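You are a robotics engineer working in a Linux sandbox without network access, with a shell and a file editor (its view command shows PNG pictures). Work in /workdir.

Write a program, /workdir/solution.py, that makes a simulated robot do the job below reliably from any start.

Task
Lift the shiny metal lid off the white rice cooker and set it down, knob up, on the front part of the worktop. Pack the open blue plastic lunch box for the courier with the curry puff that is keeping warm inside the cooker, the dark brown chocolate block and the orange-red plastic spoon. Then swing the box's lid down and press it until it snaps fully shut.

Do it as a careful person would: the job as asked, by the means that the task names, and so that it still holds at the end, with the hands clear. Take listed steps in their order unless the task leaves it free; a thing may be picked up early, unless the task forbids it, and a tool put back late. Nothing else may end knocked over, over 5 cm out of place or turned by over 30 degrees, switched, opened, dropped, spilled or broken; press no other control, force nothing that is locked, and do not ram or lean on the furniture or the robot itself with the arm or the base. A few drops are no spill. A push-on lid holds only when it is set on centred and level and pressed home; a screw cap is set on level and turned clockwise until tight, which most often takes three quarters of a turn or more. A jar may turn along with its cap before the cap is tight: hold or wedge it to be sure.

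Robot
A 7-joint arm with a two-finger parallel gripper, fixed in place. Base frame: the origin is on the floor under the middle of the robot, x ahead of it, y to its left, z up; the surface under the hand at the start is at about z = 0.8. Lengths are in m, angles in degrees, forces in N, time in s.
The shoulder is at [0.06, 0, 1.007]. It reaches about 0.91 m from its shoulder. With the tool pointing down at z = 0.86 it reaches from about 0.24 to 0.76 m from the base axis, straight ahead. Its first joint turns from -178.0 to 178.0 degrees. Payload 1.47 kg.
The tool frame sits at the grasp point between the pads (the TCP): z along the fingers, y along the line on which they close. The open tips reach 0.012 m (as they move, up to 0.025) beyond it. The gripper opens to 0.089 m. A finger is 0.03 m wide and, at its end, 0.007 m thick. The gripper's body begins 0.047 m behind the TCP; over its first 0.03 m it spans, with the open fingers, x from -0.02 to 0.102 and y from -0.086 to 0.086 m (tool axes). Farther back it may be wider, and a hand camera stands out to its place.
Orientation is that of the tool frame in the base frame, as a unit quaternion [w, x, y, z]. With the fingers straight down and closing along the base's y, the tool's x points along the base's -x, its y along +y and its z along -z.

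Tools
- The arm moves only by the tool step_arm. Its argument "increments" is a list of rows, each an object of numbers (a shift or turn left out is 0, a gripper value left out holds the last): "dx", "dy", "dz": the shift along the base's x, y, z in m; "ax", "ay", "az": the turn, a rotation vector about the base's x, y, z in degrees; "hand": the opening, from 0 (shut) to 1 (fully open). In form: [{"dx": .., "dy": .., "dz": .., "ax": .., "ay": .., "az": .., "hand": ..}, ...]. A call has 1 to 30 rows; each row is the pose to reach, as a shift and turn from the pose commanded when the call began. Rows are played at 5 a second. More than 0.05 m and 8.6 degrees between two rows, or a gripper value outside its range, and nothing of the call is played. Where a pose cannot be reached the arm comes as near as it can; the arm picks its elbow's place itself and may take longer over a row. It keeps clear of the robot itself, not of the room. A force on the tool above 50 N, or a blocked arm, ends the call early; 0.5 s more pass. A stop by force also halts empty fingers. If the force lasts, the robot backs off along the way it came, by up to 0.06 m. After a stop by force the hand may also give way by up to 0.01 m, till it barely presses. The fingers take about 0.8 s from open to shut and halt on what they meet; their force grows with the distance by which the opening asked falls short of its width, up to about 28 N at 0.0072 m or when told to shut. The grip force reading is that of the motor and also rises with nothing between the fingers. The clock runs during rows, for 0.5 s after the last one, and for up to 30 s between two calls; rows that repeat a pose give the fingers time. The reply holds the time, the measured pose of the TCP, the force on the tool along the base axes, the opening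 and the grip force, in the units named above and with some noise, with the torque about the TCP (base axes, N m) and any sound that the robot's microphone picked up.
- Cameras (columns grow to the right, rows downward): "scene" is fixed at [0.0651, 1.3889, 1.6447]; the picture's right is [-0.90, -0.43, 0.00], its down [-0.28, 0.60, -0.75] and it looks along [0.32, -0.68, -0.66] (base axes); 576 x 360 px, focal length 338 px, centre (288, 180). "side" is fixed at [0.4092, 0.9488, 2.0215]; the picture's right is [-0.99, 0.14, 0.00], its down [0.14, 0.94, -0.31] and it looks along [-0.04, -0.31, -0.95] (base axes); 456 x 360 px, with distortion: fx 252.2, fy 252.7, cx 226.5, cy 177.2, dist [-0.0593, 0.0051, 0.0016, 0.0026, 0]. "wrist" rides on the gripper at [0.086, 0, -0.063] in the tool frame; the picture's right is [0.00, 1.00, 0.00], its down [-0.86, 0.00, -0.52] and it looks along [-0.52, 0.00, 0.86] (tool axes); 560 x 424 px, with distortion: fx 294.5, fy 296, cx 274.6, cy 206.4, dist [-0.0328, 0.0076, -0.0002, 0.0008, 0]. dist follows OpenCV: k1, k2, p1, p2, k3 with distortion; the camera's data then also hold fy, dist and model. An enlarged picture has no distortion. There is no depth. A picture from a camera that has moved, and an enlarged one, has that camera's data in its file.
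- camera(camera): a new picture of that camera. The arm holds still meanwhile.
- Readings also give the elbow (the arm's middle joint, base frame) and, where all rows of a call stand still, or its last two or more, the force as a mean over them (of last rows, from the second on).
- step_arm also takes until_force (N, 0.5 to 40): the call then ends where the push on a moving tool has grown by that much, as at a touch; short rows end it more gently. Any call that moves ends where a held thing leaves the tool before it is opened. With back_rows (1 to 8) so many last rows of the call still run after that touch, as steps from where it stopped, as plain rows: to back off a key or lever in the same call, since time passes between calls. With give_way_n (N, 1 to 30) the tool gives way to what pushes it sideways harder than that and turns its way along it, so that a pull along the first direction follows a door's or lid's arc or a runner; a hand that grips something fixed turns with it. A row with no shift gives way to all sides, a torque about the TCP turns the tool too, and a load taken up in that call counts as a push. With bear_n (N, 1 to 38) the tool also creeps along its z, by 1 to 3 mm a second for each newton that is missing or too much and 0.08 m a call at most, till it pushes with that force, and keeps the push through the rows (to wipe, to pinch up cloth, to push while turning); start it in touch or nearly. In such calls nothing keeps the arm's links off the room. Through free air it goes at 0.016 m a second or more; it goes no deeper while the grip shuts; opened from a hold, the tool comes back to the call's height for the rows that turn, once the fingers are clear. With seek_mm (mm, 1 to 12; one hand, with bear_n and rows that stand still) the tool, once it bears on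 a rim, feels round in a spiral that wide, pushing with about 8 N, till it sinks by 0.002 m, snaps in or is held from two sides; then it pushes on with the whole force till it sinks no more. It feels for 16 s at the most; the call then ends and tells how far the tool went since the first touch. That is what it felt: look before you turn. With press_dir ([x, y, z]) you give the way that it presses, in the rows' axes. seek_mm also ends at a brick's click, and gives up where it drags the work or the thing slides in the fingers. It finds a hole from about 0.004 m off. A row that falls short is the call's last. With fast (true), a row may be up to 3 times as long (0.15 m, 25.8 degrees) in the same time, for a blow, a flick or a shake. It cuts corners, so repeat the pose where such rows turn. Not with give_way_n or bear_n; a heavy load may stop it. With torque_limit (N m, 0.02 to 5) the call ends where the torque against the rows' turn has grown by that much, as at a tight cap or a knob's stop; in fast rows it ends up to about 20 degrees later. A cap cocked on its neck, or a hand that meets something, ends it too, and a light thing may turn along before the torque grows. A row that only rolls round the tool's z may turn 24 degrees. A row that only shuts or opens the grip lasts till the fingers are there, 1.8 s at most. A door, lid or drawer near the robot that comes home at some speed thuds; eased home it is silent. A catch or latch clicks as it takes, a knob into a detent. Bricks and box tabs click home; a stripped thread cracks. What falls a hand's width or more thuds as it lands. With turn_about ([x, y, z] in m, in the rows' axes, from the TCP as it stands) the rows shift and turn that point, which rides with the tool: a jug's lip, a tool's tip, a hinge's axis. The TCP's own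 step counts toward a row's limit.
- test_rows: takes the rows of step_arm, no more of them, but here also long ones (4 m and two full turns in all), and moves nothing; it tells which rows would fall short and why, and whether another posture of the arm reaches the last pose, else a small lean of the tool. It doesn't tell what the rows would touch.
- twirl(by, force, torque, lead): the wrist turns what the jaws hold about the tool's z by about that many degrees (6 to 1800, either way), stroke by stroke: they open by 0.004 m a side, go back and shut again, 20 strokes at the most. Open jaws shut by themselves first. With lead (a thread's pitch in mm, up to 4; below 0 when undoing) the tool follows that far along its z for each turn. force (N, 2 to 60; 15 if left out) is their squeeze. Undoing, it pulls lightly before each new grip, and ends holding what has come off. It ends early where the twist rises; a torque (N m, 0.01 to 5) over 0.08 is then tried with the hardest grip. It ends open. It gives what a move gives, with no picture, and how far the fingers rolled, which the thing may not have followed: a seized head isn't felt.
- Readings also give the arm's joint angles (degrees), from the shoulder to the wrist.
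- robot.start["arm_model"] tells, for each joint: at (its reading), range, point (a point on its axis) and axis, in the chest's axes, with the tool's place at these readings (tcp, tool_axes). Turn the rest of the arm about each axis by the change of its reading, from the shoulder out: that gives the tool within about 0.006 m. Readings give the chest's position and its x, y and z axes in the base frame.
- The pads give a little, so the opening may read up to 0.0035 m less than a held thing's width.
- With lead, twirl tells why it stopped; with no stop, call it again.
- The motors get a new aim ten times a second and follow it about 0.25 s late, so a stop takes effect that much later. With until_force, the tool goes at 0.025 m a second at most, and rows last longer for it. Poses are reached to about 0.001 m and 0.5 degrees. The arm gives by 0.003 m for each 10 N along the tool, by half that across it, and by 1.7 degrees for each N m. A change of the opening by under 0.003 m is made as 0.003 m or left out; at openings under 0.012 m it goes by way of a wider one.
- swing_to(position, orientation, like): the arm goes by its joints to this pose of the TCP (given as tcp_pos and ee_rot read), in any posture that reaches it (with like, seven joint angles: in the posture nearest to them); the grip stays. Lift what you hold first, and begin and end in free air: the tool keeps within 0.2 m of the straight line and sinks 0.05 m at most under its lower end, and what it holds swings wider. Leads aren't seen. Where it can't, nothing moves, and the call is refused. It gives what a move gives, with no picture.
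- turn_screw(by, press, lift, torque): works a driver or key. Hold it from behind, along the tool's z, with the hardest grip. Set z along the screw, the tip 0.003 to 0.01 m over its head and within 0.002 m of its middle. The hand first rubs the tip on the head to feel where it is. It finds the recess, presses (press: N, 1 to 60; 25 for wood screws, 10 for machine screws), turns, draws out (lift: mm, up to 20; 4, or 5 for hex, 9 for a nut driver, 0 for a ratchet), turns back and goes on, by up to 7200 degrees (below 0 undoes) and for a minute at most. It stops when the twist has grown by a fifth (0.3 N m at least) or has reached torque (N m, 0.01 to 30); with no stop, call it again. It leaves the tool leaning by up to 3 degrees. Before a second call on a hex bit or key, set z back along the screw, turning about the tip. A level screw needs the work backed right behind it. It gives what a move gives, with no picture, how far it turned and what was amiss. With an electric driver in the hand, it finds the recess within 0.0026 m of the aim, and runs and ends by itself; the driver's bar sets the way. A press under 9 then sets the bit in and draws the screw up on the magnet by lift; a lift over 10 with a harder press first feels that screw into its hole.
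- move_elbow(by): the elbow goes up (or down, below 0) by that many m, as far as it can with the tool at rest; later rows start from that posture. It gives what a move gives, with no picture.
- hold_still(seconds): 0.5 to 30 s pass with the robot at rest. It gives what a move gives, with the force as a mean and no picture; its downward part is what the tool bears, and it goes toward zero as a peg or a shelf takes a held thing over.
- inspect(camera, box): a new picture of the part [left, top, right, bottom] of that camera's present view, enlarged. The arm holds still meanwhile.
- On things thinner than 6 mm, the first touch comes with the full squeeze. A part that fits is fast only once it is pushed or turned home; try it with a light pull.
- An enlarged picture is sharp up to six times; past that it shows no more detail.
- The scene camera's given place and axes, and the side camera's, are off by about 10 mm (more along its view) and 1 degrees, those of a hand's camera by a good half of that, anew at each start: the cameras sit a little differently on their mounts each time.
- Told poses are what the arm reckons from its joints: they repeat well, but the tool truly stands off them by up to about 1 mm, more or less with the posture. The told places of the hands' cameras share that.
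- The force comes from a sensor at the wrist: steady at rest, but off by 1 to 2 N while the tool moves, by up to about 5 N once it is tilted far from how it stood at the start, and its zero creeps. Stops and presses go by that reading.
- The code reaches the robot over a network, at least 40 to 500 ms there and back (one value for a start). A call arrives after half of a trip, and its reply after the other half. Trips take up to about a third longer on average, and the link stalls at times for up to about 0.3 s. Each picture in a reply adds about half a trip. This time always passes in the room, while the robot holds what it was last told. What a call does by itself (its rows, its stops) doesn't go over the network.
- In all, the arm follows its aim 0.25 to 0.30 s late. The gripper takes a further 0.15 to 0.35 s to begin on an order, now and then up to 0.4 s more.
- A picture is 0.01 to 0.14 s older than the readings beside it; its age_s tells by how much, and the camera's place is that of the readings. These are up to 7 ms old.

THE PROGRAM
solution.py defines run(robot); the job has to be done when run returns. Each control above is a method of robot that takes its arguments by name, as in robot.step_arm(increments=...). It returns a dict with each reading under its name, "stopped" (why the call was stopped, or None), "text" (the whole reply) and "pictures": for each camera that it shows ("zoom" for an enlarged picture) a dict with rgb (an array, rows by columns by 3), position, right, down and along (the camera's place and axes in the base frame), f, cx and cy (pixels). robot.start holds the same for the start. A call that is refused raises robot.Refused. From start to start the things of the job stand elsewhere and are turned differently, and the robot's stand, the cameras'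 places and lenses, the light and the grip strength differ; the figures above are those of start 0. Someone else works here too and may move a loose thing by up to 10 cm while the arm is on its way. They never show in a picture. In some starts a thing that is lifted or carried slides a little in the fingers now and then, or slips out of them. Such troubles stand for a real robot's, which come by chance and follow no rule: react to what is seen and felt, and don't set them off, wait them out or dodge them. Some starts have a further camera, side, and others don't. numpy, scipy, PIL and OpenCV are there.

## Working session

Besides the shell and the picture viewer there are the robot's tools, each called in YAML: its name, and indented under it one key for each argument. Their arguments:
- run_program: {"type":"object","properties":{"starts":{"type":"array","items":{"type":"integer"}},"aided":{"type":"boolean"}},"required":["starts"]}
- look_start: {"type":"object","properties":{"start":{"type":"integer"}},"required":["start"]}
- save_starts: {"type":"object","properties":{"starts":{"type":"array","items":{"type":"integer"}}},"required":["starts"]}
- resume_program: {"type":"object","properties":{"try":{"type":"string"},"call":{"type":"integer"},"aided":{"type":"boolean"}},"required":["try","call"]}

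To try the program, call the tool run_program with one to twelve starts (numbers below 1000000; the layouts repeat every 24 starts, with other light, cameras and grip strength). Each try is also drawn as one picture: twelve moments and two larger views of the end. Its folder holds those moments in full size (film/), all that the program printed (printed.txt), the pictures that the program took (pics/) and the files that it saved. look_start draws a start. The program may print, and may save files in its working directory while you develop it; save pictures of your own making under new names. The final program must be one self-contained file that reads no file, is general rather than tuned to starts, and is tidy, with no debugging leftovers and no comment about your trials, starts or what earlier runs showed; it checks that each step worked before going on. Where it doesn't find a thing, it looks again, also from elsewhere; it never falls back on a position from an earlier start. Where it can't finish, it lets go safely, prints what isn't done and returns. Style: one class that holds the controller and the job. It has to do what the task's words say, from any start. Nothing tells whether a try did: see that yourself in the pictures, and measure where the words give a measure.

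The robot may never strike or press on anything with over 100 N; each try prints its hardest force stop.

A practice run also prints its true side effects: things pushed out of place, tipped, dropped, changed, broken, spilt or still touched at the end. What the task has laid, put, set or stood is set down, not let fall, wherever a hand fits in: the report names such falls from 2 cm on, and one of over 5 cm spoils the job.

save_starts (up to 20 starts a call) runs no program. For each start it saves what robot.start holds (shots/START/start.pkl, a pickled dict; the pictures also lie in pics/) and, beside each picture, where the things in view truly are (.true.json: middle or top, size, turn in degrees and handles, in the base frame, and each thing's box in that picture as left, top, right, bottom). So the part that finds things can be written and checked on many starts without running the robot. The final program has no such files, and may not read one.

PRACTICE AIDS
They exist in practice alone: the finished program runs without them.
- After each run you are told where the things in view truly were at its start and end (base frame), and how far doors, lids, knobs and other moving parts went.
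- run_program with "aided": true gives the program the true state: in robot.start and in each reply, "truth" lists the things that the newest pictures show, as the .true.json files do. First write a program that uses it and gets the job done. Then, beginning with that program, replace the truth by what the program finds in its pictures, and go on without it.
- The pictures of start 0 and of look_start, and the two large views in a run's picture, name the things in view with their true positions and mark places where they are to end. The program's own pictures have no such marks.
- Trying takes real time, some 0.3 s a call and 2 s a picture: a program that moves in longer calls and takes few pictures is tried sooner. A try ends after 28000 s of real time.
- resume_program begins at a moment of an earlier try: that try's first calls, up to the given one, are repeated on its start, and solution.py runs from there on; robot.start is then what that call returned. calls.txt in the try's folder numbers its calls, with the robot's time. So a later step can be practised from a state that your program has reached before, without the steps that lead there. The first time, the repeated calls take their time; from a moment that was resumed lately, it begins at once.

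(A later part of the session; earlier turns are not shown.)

View /workdir/v/a.png

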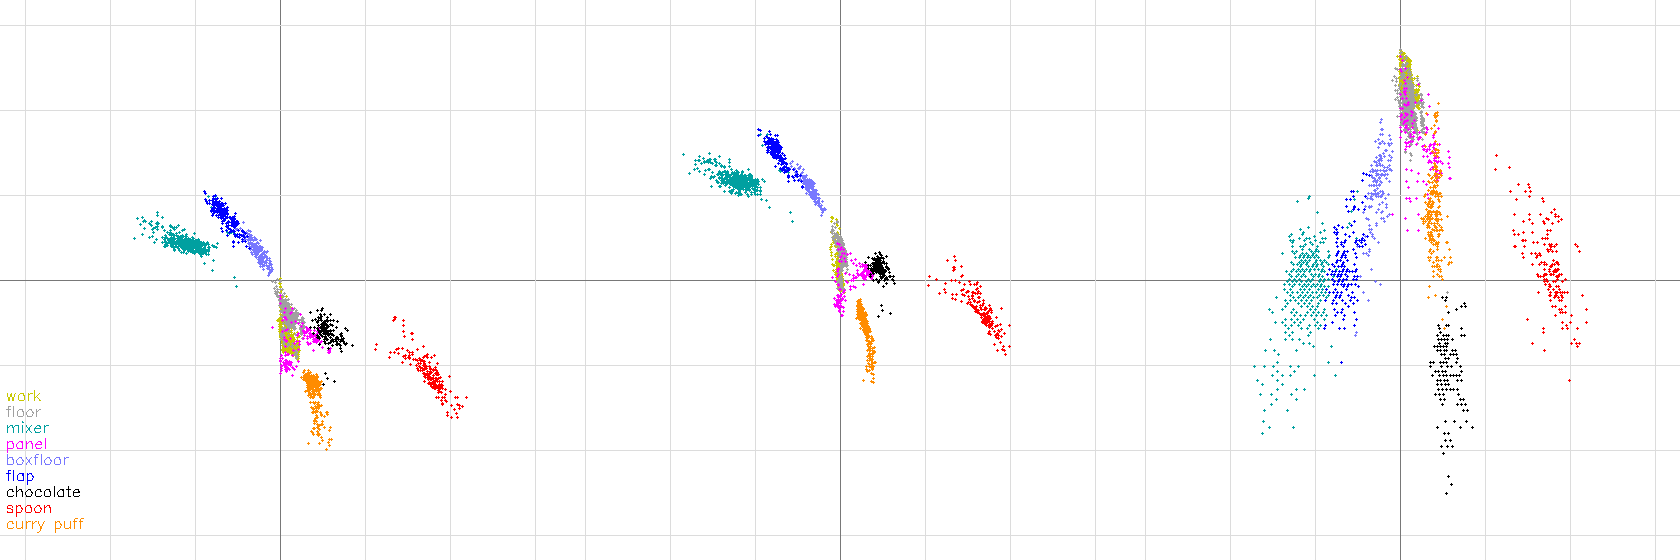

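```bash
cd /workdir; ls; ls src; wc -l src/*; cat build.sh; cat src/a_geo.py
```

```text
__pycache__
base.py
build.sh
colours.pkl
data.py
exp.py
exp1.py
exp_head.py
fake.py
g.py
lay.py
log.txt
mont.py
pics
pk.py
rep.sh
runs
sh.py
shots
solution.py
src
src_v1
start0
t1.py
t2.py
t3.py
t_kin.py
t_proj.py
t_rect.py
t_room.py
t_route.py
tab.py
v
a_geo.py
c_arm.py
e_job.py
x_truth.py
z_run.py
  300 src/a_geo.py
  359 src/c_arm.py
  215 src/e_job.py
  101 src/x_truth.py
    4 src/z_run.py
  979 total
#!/bin/bash
# usage: build.sh truth|dev|final
cd /workdir/src
case $1 in
truth) cat a_geo.py c_arm.py e_job.py x_truth.py > ../solution.py;;
dev) cat a_geo.py b_vision.py c_arm.py d_look.py e_job.py y_dev.py > ../solution.py;;
final) cat a_geo.py b_vision.py c_arm.py d_look.py e_job.py z_run.py > ../solution.py;;
esac
python3 -m py_compile ../solution.py
"""Take the lid off the rice cooker, pack the lunch box and snap it shut."""
from types import SimpleNamespace

import cv2
import numpy as np
from scipy import ndimage
from scipy.optimize import differential_evolution, least_squares
from scipy.spatial.transform import Rotation

# Sizes are in metres, angles in radians unless they go through DEG.
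DEG = np.pi / 180
UP = np.array([0.0, 0.0, 1.0])
TABLE = 0.8
FULL_OPENING, SMALLEST_GRIP_STEP = 0.089, 0.0031
TRAVEL_HEIGHT = TABLE + 0.25

POT_RADIUS, POT_FLOOR, POT_RIM = 0.09, TABLE + 0.042, TABLE + 0.16
COOKER_RADIUS, LEVER_REACH, LEVER_TOP = 0.125, 0.145, TABLE + 0.09
LID_RADIUS, LID_HEIGHT, LID_SEAT = 0.101, 0.056, TABLE + 0.154
KNOB_RADIUS, KNOB_GRIP_HEIGHT = 0.0185, 0.057

BOX_HALF, BOX_INNER = np.array([0.105, 0.069]), np.array([0.091, 0.055])
BOX_FLOOR, BOX_RIM = TABLE + 0.004, TABLE + 0.043
HINGE = np.array([0.0, 0.071, TABLE + 0.044])
FLAP_DEPTH, FLAP_OPEN = 0.031, 105 * DEG

SIZES = {"curry puff": np.array([0.076, 0.042, 0.022]),
         "chocolate": np.array([0.045, 0.032, 0.02]),
         "spoon": np.array([0.13, 0.036, 0.007])}
HANDLE_WIDTH, BOWL_LENGTH = 0.01, 0.052

# How each thing is gripped: spare opening, height of the fingertips and of the grip over its
# foot, limits of the hand's skew, pitch and roll, and least/best/most shift along it.
GRASPS = {
    "lid": SimpleNamespace(spare=0.034, gap=0.028, height=0.048),
    "curry puff": SimpleNamespace(spare=0.016, gap=0.002, height=0.009, skew=15 * DEG, pitch=30 * DEG,
                                  roll=16 * DEG, along=(-0.012, 0.0, 0.012)),
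    "chocolate": SimpleNamespace(spare=0.022, gap=0.003, height=0.009, skew=8 * DEG, pitch=30 * DEG,
                                 roll=12 * DEG, along=(-0.006, 0.0, 0.006)),
    "spoon": SimpleNamespace(spare=0.018, gap=0.0, height=0.002, skew=10 * DEG, pitch=25 * DEG,
                             roll=4.5 * DEG, along=(-0.045, -0.012, -0.008))}
HOVER, CARRY_HEIGHT, RELEASE_SPARE = 0.11, 0.057, 0.01

# A grasp that costs more than this has no room for the fingers.
NO_ROOM = 70

# Where the items go in the box's frame; the lane along the hinge is kept for the spoon.
SLOTS = {"curry puff": [(0.038, -0.018), (-0.038, -0.018)],
         "chocolate": [(0.05, -0.02), (-0.05, -0.02)],
         "spoon": [(0.0, 0.028)]}
SPOON_LANE = 0.006

# The lid's middle is aimed this far behind the worktop's front edge.
LID_DEPTH = 0.18

CELL = 0.005
GRID = np.stack(np.meshgrid(np.arange(-0.2, 1.0, CELL), np.arange(-0.9, 1.0, CELL), TABLE,
                            indexing="ij"), axis=-1)[:, :, 0]


# ---------------------------------------------------------------- geometry

def norm(v):
    return np.linalg.norm(v, axis=-1)


def unit(v):
    return v / np.maximum(norm(v), 1e-9)[..., None]


def dot(a, b):
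    return np.sum(a * b, axis=-1)


def vec(x, y, z):
    return np.stack(np.broadcast_arrays(x, y, z), axis=-1).astype(float)


def heading(angle):
    return vec(np.cos(angle), np.sin(angle), 0)


def azimuth(v):
    return np.arctan2(v[..., 1], v[..., 0])


def flat(v):
    return v * [1, 1, 0]


def wrap(angle):
    return (angle + np.pi) % (2 * np.pi) - np.pi


def turn(rotation_vector):
    v = np.asarray(rotation_vector, float)
    return Rotation.from_rotvec(v.reshape(-1, 3)).as_matrix().reshape(v.shape + (3,))


def spin(angle):
    return turn(vec(0, 0, angle))


def apply(rotation, v):
    return np.einsum("...ij,...j->...i", rotation, v)


def attitude(yaw, pitch=0.0, roll=0.0):
    """Tool axes, fingers down, camera toward yaw. Pitch lifts the camera, roll one finger."""
    return (spin(yaw) @ turn(vec(roll, 0, 0)) @ turn(vec(0, -np.asarray(pitch), 0))
            @ np.diag([1.0, -1.0, -1.0]))


def lean_and_yaw(rotation):
    """Split tool axes into a lean from upright (a rotation vector) and a yaw."""
    axis = np.cross(-UP, rotation[:, 2])
    lean = unit(axis) * np.arctan2(norm(axis), -rotation[2, 2])
    return lean, azimuth(turn(-lean) @ rotation[:, 0])


def corner_angle(a, b, opposite):
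    """The angle between two sides of a triangle."""
    return np.arccos(np.clip((a ** 2 + b ** 2 - opposite ** 2) / (2 * a * b), -1, 1))


def excess(value, limit):
    return np.maximum(value - limit, 0)


def prism_distance(points, half, bottom, top, radius=0.0):
    """Signed distance to an upright prism on a rounded rectangle around the origin."""
    q = np.abs(points[..., :2]) - half + radius
    side = norm(np.maximum(q, 0)) + np.minimum(q.max(axis=-1), 0) - radius
    height = np.maximum(bottom - points[..., 2], points[..., 2] - top)
    return (np.hypot(np.maximum(side, 0), np.maximum(height, 0))
            + np.minimum(np.maximum(side, height), 0))


def cylinder_distance(points, radius, bottom, top):
    return prism_distance(points, radius, bottom, top, radius)


def into(thing, points):
    """Base-frame points in the frame of a thing that has a place and a yaw."""
    return (points - flat(thing.at)) @ spin(thing.yaw)


def out_of(thing, points):
    return np.asarray(points) @ spin(thing.yaw).T + flat(thing.at)


def flap_axes(angle):
    """Axes of the box's lid in the box's frame; they are the box's own when it is shut."""
    return turn(vec(-angle, 0, 0))


def ring(radius, z, count=48):
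    return heading(np.arange(count) * 2 * np.pi / count) * radius + UP * z


def rounded_rectangle(half, radius, z):
    angles = (np.arange(4)[:, None] + np.linspace(0, 1, 6)).ravel() * np.pi / 2
    signs = np.repeat([[1, 1], [-1, 1], [-1, -1], [1, -1]], 6, axis=0)
    centres = signs * (np.asarray(half) - radius)
    return vec(centres[:, 0], centres[:, 1], z) + heading(angles) * radius


def tip_reach(opening):
    """How far the fingertips stand beyond the TCP at this opening."""
    return np.sqrt(0.055 ** 2 - (opening / 2 - 0.009) ** 2) - 0.03


def hand_points(opening):
    """Points on the edges of the fingers, knuckles, body and camera, in tool axes."""
    y, tip = opening / 2, tip_reach(opening)
    swing = np.arcsin((y - 0.009) / 0.055) + 27 * DEG
    knuckle = (0.007, 0.035 + 0.056 * np.sin(swing), 0.056 * np.cos(swing) - 0.091)
    both_sides = [
        [(0.016, y, tip - 0.04), (0.016, y, tip), (0.0, y, tip)],
        [(0.016, y + 0.007, tip - 0.04), (0.016, y + 0.007, tip)],
        [(0.009, y + 0.0135, tip - 0.009), (0.009, y + 0.0135, tip - 0.038),
         (0.009, y + 0.02, tip - 0.046), knuckle],
        [(0.029, 0.0, -0.047), (0.029, 0.03, -0.047), (0.038, 0.01, -0.15), (0.04, 0.02, -0.26)],
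        [(0.018, 0.052, -0.047), (0.018, 0.047, -0.15), (0.02, 0.04, -0.26)]]
    one_side = [
        [(0.036, 0.005, -0.122), (0.0745, 0.013, -0.077), (0.0975, 0.013, -0.065),
         (0.1095, 0.013, -0.085), (0.0875, 0.013, -0.098)],
        [(-0.034, 0.018, -0.083), (-0.056, 0.018, -0.083), (-0.056, 0.018, -0.12)]]
    points = []
    for line in both_sides + one_side:
        mirrors = [(sx, sy, 1) for sx in ((1, -1) if line in both_sides else (1,)) for sy in (1, -1)]
        for a, b in zip(np.array(line), np.array(line[1:])):
            run = np.linspace(a, b, int(norm(b - a) / (0.016 if b[2] > -0.2 else 0.04)) + 2)
            points += [run * mirror for mirror in mirrors]
    return np.unique(np.round(np.vstack(points), 4), axis=0)


def outline(opening, load):
    """Points on the hand and on what it holds, in tool axes."""
    return np.vstack([hand_points(opening)] + ([load.points] if load else []))


def lowest_tip(rotation, opening):
    """How far the lowest fingertip corner lies below the TCP."""
    down = -rotation[..., 2, :]
    return (0.016 * np.abs(down[..., 0]) + (opening / 2 + 0.007) * np.abs(down[..., 1])
            + tip_reach(opening) * down[..., 2])


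def footprint(name):
    """Points around the foot of a thing, in its own frame."""
    if name == "lid":
        return ring(LID_RADIUS, 0, 40)
    half = SIZES[name][:2] / 2
    if name == "spoon":
        bowl = ring(1, 0, 12) * [BOWL_LENGTH / 2, half[1], 0] + [half[0] - BOWL_LENGTH / 2, 0, 0]
        handle = [(x, y * HANDLE_WIDTH / 2, 0) for x in np.linspace(-half[0], 0, 5) for y in (-1, 1)]
        return np.vstack([bowl, handle])
    corners = rounded_rectangle(half, 0.006 if name == "chocolate" else 0.015, 0)[::2]
    return np.vstack([corners, ring(1, 0, 4) * np.r_[half, 0]])


def grip_lines(name, thing):
    """The yaws of the hand at which an item can be gripped, each with its width there."""
    length, width = SIZES[name][0], HANDLE_WIDTH if name == "spoon" else SIZES[name][1]
    lines = [(thing.yaw, width), (thing.yaw + np.pi, width)]
    if name == "chocolate":
        lines += [(thing.yaw + np.pi / 2, length), (thing.yaw - np.pi / 2, length)]
    return lines


def grip_pose(name, thing, rot, width, along=0.0):
    """The tool pose with these axes whose fingers stand on either side of a thing."""
    style = GRASPS[name]
    middle = thing.at + heading(thing.yaw) * np.asarray(along)[..., None] + UP * style.height
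    rise = style.gap + lowest_tip(rot, width) - style.height
    return middle + rot[..., 2] * (rise / rot[..., 2, 2])[..., None], rot


def as_load(name, thing, pose, width):
    """How a thing sits in the hand: the tool's axes in its frame, its foot and outline in the tool's."""
    pos, rot = pose
    own_axes = spin(-(azimuth(rot[:, 0]) if name == "lid" else thing.yaw)) @ rot
    foot = (thing.at - pos) @ rot
    return SimpleNamespace(name=name, width=width, rot=own_axes, foot=foot,
                           points=foot + footprint(name) @ own_axes)


def carried(pose, before, after):
    """A tool pose that has moved along with a thing."""
    rot = spin(after.yaw - before.yaw)
    return after.at + rot @ (pose[0] - before.at), rot @ pose[1]


def has_moved(before, after, distance, angle):
    return norm(after.at - before.at) > distance or abs(wrap(after.yaw - before.yaw)) > angle


def placed(points, pos, rot):
    """Points given in tool axes, for each of several tool poses."""
    return pos[..., None, :] + points @ np.swapaxes(rot, -1, -2)


def on_map(values, points):
    """What a map over GRID holds at these points."""
    cells = np.rint((points[..., :2] - GRID[0, 0, :2]) / CELL).astype(int)
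    cells = np.clip(cells, 0, np.array(values.shape) - 1)
    return values[cells[..., 0], cells[..., 1]]


def signed_distance(inside):
    """For each cell of a map, how far it lies inside the marked area; negative outside."""
    return (ndimage.distance_transform_edt(inside) - ndimage.distance_transform_edt(~inside)) * CELL


def shortfall(margin, distance):
    """A cost for coming closer than the margin: about one for the first millimetre."""
    missing = excess(margin, distance) * 1000
    return missing + missing ** 2 / 5


def search(cost, bounds, rounds=30):
    """Minimise a cost that takes one array of candidates per bounded variable."""
    found = differential_evolution(lambda x: cost(*x), bounds, maxiter=rounds, popsize=12, tol=0,
                                   seed=0, polish=False, vectorized=True, updating="deferred")
    return found.x, found.fun


def cheapest_profile(cost, heights, first, last):
    """The level at which to pass each station, given a cost for each station and level, and its total."""
    totals, choices = np.where(np.arange(len(heights)) == first, 0, np.inf), []
    for column in cost:
        climb = np.r_[0, np.cumsum((column[1:] + column[:-1]) / 2 * np.diff(heights) / 0.026)]
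        options = totals[:, None] + np.abs(climb - climb[:, None]) + column
        choices.append(options.argmin(axis=0))
        totals = options.min(axis=0)
    levels = [last]
    for choice in choices[::-1]:
        levels.insert(0, choice[levels[0]])
    return np.maximum(levels[:-1], levels[1:]), totals[last]
```

```bash
cd /workdir; cat src/c_arm.py
```

```text
class LunchPacker:
    """The controller of the arm, what it knows of the room, and the job."""

    def __init__(self, robot):
        self.robot = robot
        self.things = {}
        self.load = None
        self.flap = FLAP_OPEN
        self.opening = robot.start["grip_width"]
        self.note(robot.start)
        model = robot.start["arm_model"]
        points, axes = np.array(model["point"]), np.array(model["axis"])
        hand = np.array(model["tcp"]) - points[5]
        self.shoulder = points[1] + robot.start["chest position"]
        self.upper_arm, self.forearm = norm(points[3] - points[1]), norm(points[5] - points[3])
        self.upper_arm_bend = np.arccos(unit(points[3] - points[1]) @ axes[2])
        self.forearm_bend = np.arccos(unit(points[5] - points[3]) @ axes[4])
        camera = robot.start["pictures"]["wrist"]
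        self.camera_place = (camera["position"] - self.pos) @ self.rot
        self.camera_axis = camera["along"] @ self.rot
        self.hand_length = hand @ axes[6]
        self.wrist_offset = norm(hand - self.hand_length * axes[6])

    # ------------------------------------------------------------ moving

    def note(self, reply):
        self.reply = reply
        self.pos = np.array(reply["tcp_pos"])
        self.rot = Rotation.from_quat(np.roll(reply["ee_rot"], -1)).as_matrix()

    def follow(self, poses, pace=0.035, **guards):
        """Move through the poses in even rows. False if the arm was stopped on the way."""
        rows, (pos, rot) = [], (self.pos, self.rot)
        for goal, goal_rot in poses:
            twist = Rotation.from_matrix(goal_rot @ rot.T).as_rotvec()
            count = int(max(norm(goal - pos) / pace, norm(twist) / (7 * DEG))) + 1
            rows += [(pos + (goal - pos) * k / count, turn(twist * k / count) @ rot)
                     for k in range(1, count + 1)]
            pos, rot = goal, goal_rot
        for first in range(0, len(rows), 22):
            increments = []
            for pos, rot in rows[first:first + 22]:
                twist = Rotation.from_matrix(rot @ self.rot.T).as_rotvec(degrees=True)
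                values = np.r_[pos - self.pos, twist].tolist()
                increments.append(dict(zip(("dx", "dy", "dz", "ax", "ay", "az"), values)))
            self.note(self.robot.step_arm(increments=increments + increments[-1:], **guards))
            if self.reply["stopped"]:
                return False
        return True

    def go(self, *poses, pace=0.035):
        """Move through free air."""
        if not self.follow(poses, pace):
            raise RuntimeError(self.reply["stopped"])
        if norm(self.pos - poses[-1][0]) > 0.008:
            raise RuntimeError("the arm fell short of its aim")

    def shift(self, step, pace=0.035):
        self.go((self.pos + step, self.rot), pace=pace)

    def touch(self, goal, rot, force):
        """Creep toward the goal. True if the tool met something on the way."""
        return not self.follow([(goal, rot)], 0.005, until_force=force)

    def grip(self, opening, **options):
        row = {"hand": float(np.clip(opening / FULL_OPENING, 0, 1))}
        self.note(self.robot.step_arm(increments=[row, row], **options))
        self.opening = opening

    def squeeze(self, width, force=6.1, stiffness=1400):
        """Close on soft food of about this width until it is held with about this force."""
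        opening = width
        for _ in range(7):
            if abs(opening - self.opening) < SMALLEST_GRIP_STEP:
                self.grip(max(opening, self.opening) + SMALLEST_GRIP_STEP)
            self.grip(opening)
            self.note(self.robot.hold_still(seconds=0.5))
            lacking = force - self.reply["grasp_force"]
            opening -= max(lacking, -2) / stiffness
            if abs(lacking) < 0.9 or opening < width - 0.014:
                return

    def swing(self, pos, rot):
        """Go to a pose by the joints and arrive with the elbow up."""
        quaternion = np.roll(Rotation.from_matrix(rot).as_quat(), 1)
        self.note(self.robot.swing_to(position=pos.tolist(), orientation=quaternion.tolist(),
                                      like=(self.posture(pos, rot).joints / DEG).tolist()))
        if self.reply["stopped"]:
            raise RuntimeError(self.reply["stopped"])

    def polar(self, pos, rot, wrist_angle):
        """A pose as radius, bearing, yaw and lean, all seen from the shoulder."""
        out = flat(pos - self.shoulder)
        lean, yaw = lean_and_yaw(spin(-azimuth(out)) @ rot)
        return np.array([norm(out), azimuth(out), wrap(yaw + wrist_angle) - wrist_angle, lean[0], lean[1]])

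    def travel(self, pos, rot):
        """Go to a pose by the clearest route, and a low one if the hand carries something."""
        start = self.polar(self.pos, self.rot, self.reply["joint angles"][6] * DEG)
        goal = self.polar(pos, rot, self.posture(pos, rot).joints[6])
        radii = [np.inf] + [radius for radius in (0.5, 0.42, 0.34, 0.28) if radius < max(start[0], goal[0]) - 0.03]
        poses = min((self.plan_route(start, goal, radius, pos[2]) for radius in radii),
                    key=lambda route: route.cost).poses
        legs = np.array_split(np.arange(len(poses)), len(poses) // 16 + 1)
        for leg in legs:
            self.go(*(poses[k] for k in leg))
            if abs(self.reply["joint angles"][2]) > (10 if leg is legs[-1] and not self.load else 28):
                self.swing(*poses[leg[-1]])

    # ---------------------------------------------------------- planning

    def posture(self, pos, rot):
        """With the elbow up: the wrist's place, the forearm's way and the joint angles."""
        axis, forearm = rot[..., 2], unit(flat(pos - self.shoulder))
        for _ in range(6):
            across = unit(forearm - dot(forearm, axis)[..., None] * axis)
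            wrist = pos - self.hand_length * axis - self.wrist_offset * across - self.shoulder
            span = norm(wrist)
            slope = np.arcsin(wrist[..., 2] / span)
            rise = slope - corner_angle(span, self.forearm, self.upper_arm) - self.forearm_bend
            forearm = unit(flat(wrist)) * np.cos(rise)[..., None] + UP * np.sin(rise)[..., None]
        stoop = np.pi / 2 - slope - corner_angle(span, self.upper_arm, self.forearm) - self.upper_arm_bend
        left = unit(np.cross(UP, forearm))
        joints = [azimuth(wrist), stoop, 0 * stoop, np.pi / 2 - rise - stoop,
                  np.arctan2(dot(axis, left), dot(axis, np.cross(left, forearm))), np.arccos(dot(forearm, axis)),
                  np.arctan2(-dot(across, rot[..., 1]), dot(across, rot[..., 0]))]
        return SimpleNamespace(wrist=wrist + self.shoulder, forearm=forearm, joints=np.array(joints))

    def strain(self, pos, rot):
        """A cost for poses near the ends of the arm's reach or of its wrist's ranges."""
        arm = self.posture(pos, rot)
        wrist, (bend, roll) = arm.wrist - self.shoulder, arm.joints[5:] / DEG
        ahead = dot(wrist, unit(flat(pos - self.shoulder)))
        return (shortfall(0.035, self.upper_arm + self.forearm - norm(wrist)) + shortfall(0.125, ahead)
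                + excess(22, bend) ** 2 / 20 + excess(np.abs(roll), 152) ** 2 / 2)

    def distances(self, name, points):
        """Signed distances from points to one of the known things."""
        thing = self.things[name]
        local = into(thing, points)
        if name == "box":
            taper = np.clip((BOX_RIM - local[..., 2:]) / (BOX_RIM - BOX_FLOOR), 0, 1) * 0.011
            outer = prism_distance(local, BOX_HALF - taper, 0, BOX_RIM, 0.02)
            inner = prism_distance(local, BOX_HALF - taper - 0.003, -1, 2, 0.02)
            on_flap = (local - HINGE) @ flap_axes(self.flap) + flat(HINGE)
            flap = np.maximum(prism_distance(on_flap, BOX_HALF, 0, FLAP_DEPTH, 0.02),
                              -prism_distance(on_flap, BOX_HALF - 0.009, -1, FLAP_DEPTH - 0.009, 0.02))
            return np.minimum(np.maximum(outer, -inner), flap)
        if name == "cooker":
            body = np.minimum(cylinder_distance(local, COOKER_RADIUS, 0, POT_RIM),
                              cylinder_distance(local, LEVER_REACH, 0, LEVER_TOP))
            return np.maximum(body, np.minimum(POT_RADIUS - norm(flat(local)), local[..., 2] - POT_FLOOR + 0.02))
        if name == "lid":
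            return np.minimum(cylinder_distance(local, LID_RADIUS, 0, thing.at[2] + 0.02),
                              cylinder_distance(local, 0.04, 0, thing.at[2] + LID_HEIGHT))
        size = SIZES[name]
        return prism_distance(local, size[:2] / 2, 0, thing.at[2] + size[2], size[1] / 3)

    def crowding(self, points, margin, ignore=None):
        """A cost for each set of points that comes near known things, clutter or the robot's foot."""
        low, high = points.reshape(-1, 3).min(axis=0), points.reshape(-1, 3).max(axis=0)
        foot = cylinder_distance(points - flat(self.shoulder), 0.08, 0, self.shoulder[2] + 0.06)
        cost = shortfall(0.02, foot.min(axis=-1))
        cost += 0.1 * shortfall(0.02, on_map(self.headroom, points).min(axis=-1))
        for name, thing in self.things.items():
            apart = norm(flat(np.clip(thing.at, low, high) - thing.at))
            if name != ignore and apart < (0.22 if name in ("box", "cooker", "lid") else 0.1):
                cost += shortfall(margin, self.distances(name, points).min(axis=-1))
        return cost

    def pose_cost(self, pos, rot, points, margin, ignore=None):
        """The cost of a tool pose for the joints, for these points on the hand and for the forearm."""
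        arm = self.posture(pos, rot)
        side = unit(np.cross(UP, arm.forearm))
        underside = np.stack([arm.wrist - arm.forearm * back + side * out - UP * (0.06 - abs(out) / 3)
                              for back in (0, 0.06, 0.12, 0.18) for out in (-0.08, 0, 0.08)], axis=-2)
        body = np.concatenate([placed(points, pos, rot), underside], axis=-2)
        return self.crowding(body, margin, ignore) + self.strain(pos, rot)

    def approach_cost(self, pos, rot, away, points, margin, ignore):
        """The cost of coming down to a hover that lies away from the pose, and on to the pose."""
        way = np.stack([pos + away * share for share in (0, 0.2, 0.45, 0.7, 1)] + [pos + away + UP * 0.05])
        return self.pose_cost(way, np.broadcast_to(rot, way.shape + (3,)), points, margin, ignore).max(axis=0)

    def plan_route(self, start, goal, radius, end_height):
        """Poses that draw in to the radius, swing across and reach out, no higher than they must."""
        corners = [start] + [np.r_[min(end[0], radius), end[1:]] for end in (start, goal)] + [goal]
        states = [start]
        for a, b in zip(corners, corners[1:]):
            lengths = np.abs(b - a) * [1, max(a[0], b[0]), 0.23, 0.25, 0.25]
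            length = max(norm(lengths[:2]), norm(lengths[2:]) + 0.23 * abs(b[1] - a[1]))
            states += list(np.linspace(a, b, int(np.ceil(length / 0.026 - 0.02)) + 1)[1:])
        reach, bearing, yaw, lean_x, lean_y = np.array(states + [goal]).T
        rot = spin(bearing) @ turn(vec(lean_x, lean_y, 0)) @ attitude(yaw)
        heights = np.sort(np.r_[self.pos[2], end_height, TABLE + np.geomspace(0.085, 0.42, 22)])
        pos = flat(self.shoulder) + (heading(bearing) * reach[:, None])[:, None] + UP * heights[:, None]
        rots = np.broadcast_to(rot[:, None], pos.shape + (3,))
        points = outline(self.reply["grip_width"], self.load)
        low_parts = placed(points[points[:, 2] > 0], pos, rots)
        lowest = low_parts[..., 2].min(axis=-1)
        cost = (self.pose_cost(pos, rots, points[points[:, 2] <= 0], 0.026) + 0.3
                + self.crowding(low_parts, 0.014 if self.load else 0.03))
        if self.load:
            cost += shortfall(BOX_RIM + 0.012, lowest) + 40 * (lowest - TABLE)
        else:
            cost += 60 * excess(TABLE + 0.1, lowest)
        levels, total = cheapest_profile(cost, heights, *np.searchsorted(heights, [self.pos[2], end_height]))
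        poses = [(pos[k, level], rot[k]) for k, level in enumerate(levels)]
        return SimpleNamespace(poses=poses + [(vec(*pos[-1, 0, :2], end_height), rot[-1])], cost=total)

    def plan_grasp(self, name):
        """The best tool pose at which to close on an item, and the width to expect."""
        thing, style = self.things[name], GRASPS[name]
        options = []
        for yaw, width in grip_lines(name, thing):
            points = hand_points(width + style.spare)

            def pose(skew, pitch, roll, along, yaw=yaw, width=width):
                return grip_pose(name, thing, attitude(yaw + skew, pitch, roll), width, along)

            def cost(skew, pitch, roll, along, pose=pose, points=points):
                pos, rot = pose(skew, pitch, roll, along)
                return (self.approach_cost(pos, rot, -rot[..., 2] * HOVER, points, 0.012, name)
                        + 10 * (skew / style.skew) ** 2 + 6 * (pitch / style.pitch) ** 2
                        + 15 * (roll / style.roll) ** 2 + 1e4 * (along - style.along[1]) ** 2)

            best, value = search(cost, [(-style.skew, style.skew), (-style.pitch, style.pitch),
                                        (-style.roll, style.roll), style.along[::2]])
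            options.append(SimpleNamespace(pose=pose(*best), width=width, cost=value + 200 * width))
        return min(options, key=lambda option: option.cost)

    def plan_knob_grasp(self):
        """The grasp on the lid's knob that leans so as to reach the best spot for the lid."""
        lid, width = self.things["lid"], 2 * KNOB_RADIUS
        swings = np.array([0, -20, 20, -45, 45]) * DEG
        options = []
        for pitch in (20, 34, 6):
            rot = attitude(azimuth(lid.at - self.shoulder) + swings, pitch * DEG)
            pos = grip_pose("lid", lid, rot, width)[0]
            costs = self.approach_cost(pos, rot, -rot[..., 2] * HOVER, hand_points(0.07), 0.012, "lid")
            costs += self.strain(pos + UP * 0.06, rot) + 3 * np.abs(swings) + abs(pitch - 20) / 5
            pose = pos[costs.argmin()], rot[costs.argmin()]
            spot = self.plan_lid_spot(as_load("lid", lid, pose, width))
            options.append(SimpleNamespace(pose=pose, width=width, cost=costs.min() + spot.cost))
        return min(options, key=lambda option: option.cost)

    def plan_packing(self, name):
        """The best tool pose at which to let the held item go in the box, and the item's place."""
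        box, load = self.things["box"], self.load
        slots, points = np.array(SLOTS[name]), outline(load.width + RELEASE_SPARE * 0.8, load)

        def pose(x, y, yaw):
            rot = spin(box.yaw + yaw) @ load.rot
            return out_of(box, vec(x, y, BOX_FLOOR)) - apply(rot, load.foot), rot

        def cost(x, y, yaw):
            pos, rot = pose(x, y, yaw)
            local = into(box, placed(load.points, pos, rot))
            total = shortfall(0.007, -prism_distance(local, BOX_INNER, -1, 2, 0.015).max(axis=-1))
            if name != "spoon":
                total += 0.3 * shortfall(0, SPOON_LANE - local[..., 1].max(axis=-1))
            return (total + self.approach_cost(pos, rot, UP * HOVER, points, 0.005, name)
                    + 150 * norm(np.c_[x, y][:, None] - slots).min(axis=-1))

        found = [search(cost, [(-0.07, 0.07), (-0.04, 0.04), (yaw - np.pi / 2, yaw + np.pi / 2)])
                 for yaw in (0, np.pi)]
        (x, y, yaw), value = min(found, key=lambda option: option[1])
        place = SimpleNamespace(at=out_of(box, [x, y, BOX_FLOOR]), yaw=box.yaw + yaw)
        return SimpleNamespace(pose=pose(x, y, yaw), place=place, cost=value)

    def plan_lid_spot(self, load):
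        """The roomiest spot in the front part of the worktop at which the lid can be set down."""
        cooker, along = self.things["cooker"].at, np.cross(UP, self.inward)
        bare = GRID[(self.room > 0) & (self.depth(GRID) > 0)]
        toward_open_end = along * np.sign(along @ (bare.mean(axis=0) - cooker))
        off_middle, aside = np.abs(self.depth(GRID) - LID_DEPTH), (cooker - GRID) @ toward_open_end
        usable = (self.room > LID_RADIUS - 0.01) & (off_middle < 0.125) & (aside < 0.17)
        if not usable.any():
            raise RuntimeError("no free spot for the lid")
        spots = GRID[usable]
        cost = (shortfall(0.016, self.room - LID_RADIUS) + 20 * off_middle + 450 * excess(off_middle, 0.056)
                + 450 * excess(aside, 0.11) + 30 * excess(-aside, 0.4))[usable]
        gaps = [norm(flat(spots - cooker)) - COOKER_RADIUS]
        for name in self.things.keys() - {"lid", "cooker"}:
            heights = [0.005, 0.04, 0.13, 0.17] if name == "box" else [0.005]
            gaps.append(self.distances(name, spots[:, None] + vec(0, 0, heights)).min(axis=-1))
        for gap in gaps:
            cost += shortfall(0.018, gap - LID_RADIUS) + 120 * excess(0.08, gap - LID_RADIUS)
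        swing = np.repeat(np.array([0, -20, 20, -45, 45]) * DEG, len(spots))
        spots, cost = np.tile(spots, (5, 1)), np.tile(cost, 5) + 3 * np.abs(swing)
        rot = spin(azimuth(spots - self.shoulder) + swing) @ load.rot
        pos = spots - apply(rot, load.foot)
        cost += self.strain(pos, rot) + self.strain(pos + UP * HOVER, rot)
        best = np.argsort(cost)[np.unique(np.geomspace(1, len(cost), 400).astype(int)) - 1]
        cost = cost[best] + self.approach_cost(pos[best], rot[best], UP * HOVER, hand_points(0.06), 0.02, "lid")
        best = best[cost.argmin()]
        return SimpleNamespace(pose=(pos[best], rot[best]), cost=cost.min(),
                               place=SimpleNamespace(at=spots[best], yaw=0.0))

    def plan_swing(self):
        """Tool poses that put the shut fingers behind the box's lid and walk it down."""
        box = self.things["box"]
        angles = np.r_[self.flap, np.linspace(self.flap, 12 * DEG, 14)]
        gaps = np.r_[0.034, np.full(14, 0.006)]
        tips = HINGE + apply(flap_axes(angles), vec(0, -0.115, FLAP_DEPTH + gaps))
        points = hand_points(0)

        def poses(x, yaw, pitch, roll):
            rot = attitude(yaw + azimuth(box.at - self.shoulder), pitch, roll)
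            return out_of(box, tips + vec(x, 0, 0)[..., None, :]) - tip_reach(0) * rot[..., None, :, 2], rot

        def cost(x, yaw, pitch, roll):
            pos, rot = poses(x, yaw, pitch, roll)
            total = 8 * (pitch ** 2 + roll ** 2) / 0.2 + 1500 * x ** 2 + 6 * np.sin(
                azimuth(rot[..., 0]) - box.yaw) ** 2
            for k in (0, 4, 8, 14):
                total += self.pose_cost(pos[:, k], rot, points, 0.02, "box")
                on_flap = (into(box, placed(points[points[:, 2] < -0.02], pos[:, k], rot)) - HINGE
                           ) @ flap_axes(angles[k]) + flat(HINGE)
                total += shortfall(0.008, prism_distance(on_flap, BOX_HALF, 0, FLAP_DEPTH).min(axis=-1))
            return total + self.strain(pos[:, 0] + UP * 0.08, rot)

        found = [search(cost, [(-0.06, 0.06), (yaw - np.pi / 2, yaw + np.pi / 2), (-0.45, 0.45), (-0.45, 0.45)])
                 for yaw in (-np.pi / 2, np.pi / 2)]
        best, value = min(found, key=lambda option: option[1])
        pos, rot = poses(*best)
        return SimpleNamespace(way=pos, rot=rot, cost=value)

    def plan_press(self):
        """The tool pose at which the shut fingers rest over the catch of the shut box."""
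        tip = out_of(self.things["box"], [0, -0.052, HINGE[2] + FLAP_DEPTH])

        def pose(yaw, pitch, roll):
            rot = attitude(yaw, pitch, roll)
            return flat(tip - tip_reach(0) * rot[..., 2]) + vec(0, 0, tip[2] + lowest_tip(rot, 0)), rot

        def cost(yaw, pitch, roll):
            return (self.approach_cost(*pose(yaw, pitch, roll), UP * 0.04, hand_points(0), 0.02, "box")
                    + 100 * (pitch ** 2 + roll ** 2) + np.abs(wrap(yaw - azimuth(self.rot[:, 0]))))

        return pose(*search(cost, [(-np.pi, np.pi), (-0.4, 0.4), (-0.4, 0.4)])[0])

    def plan_view(self, target, distance, slant=12 * DEG):
        """A tool pose from which the hand's camera looks down on the target, clear of the fingers."""
        bearing = azimuth(target - self.shoulder)

        def pose(yaw, pitch, roll):
            rot = attitude(bearing + yaw, pitch, roll)
            sight = apply(rot, turn([0, slant, 0]) @ self.camera_axis)
            return target - sight * distance - apply(rot, self.camera_place), rot, sight

        def cost(yaw, pitch, roll):
            pos, rot, sight = pose(yaw, pitch, roll)
            return (self.pose_cost(pos, rot, outline(FULL_OPENING, self.load), 0.035)
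                    + 200 * (1 + sight[..., 2]) + np.abs(yaw) + 10 * roll ** 2)

        return pose(*search(cost, [(-2.2, 2.2), (-10 * DEG, 50 * DEG), (-0.4, 0.4)], 15)[0])[:2]
```

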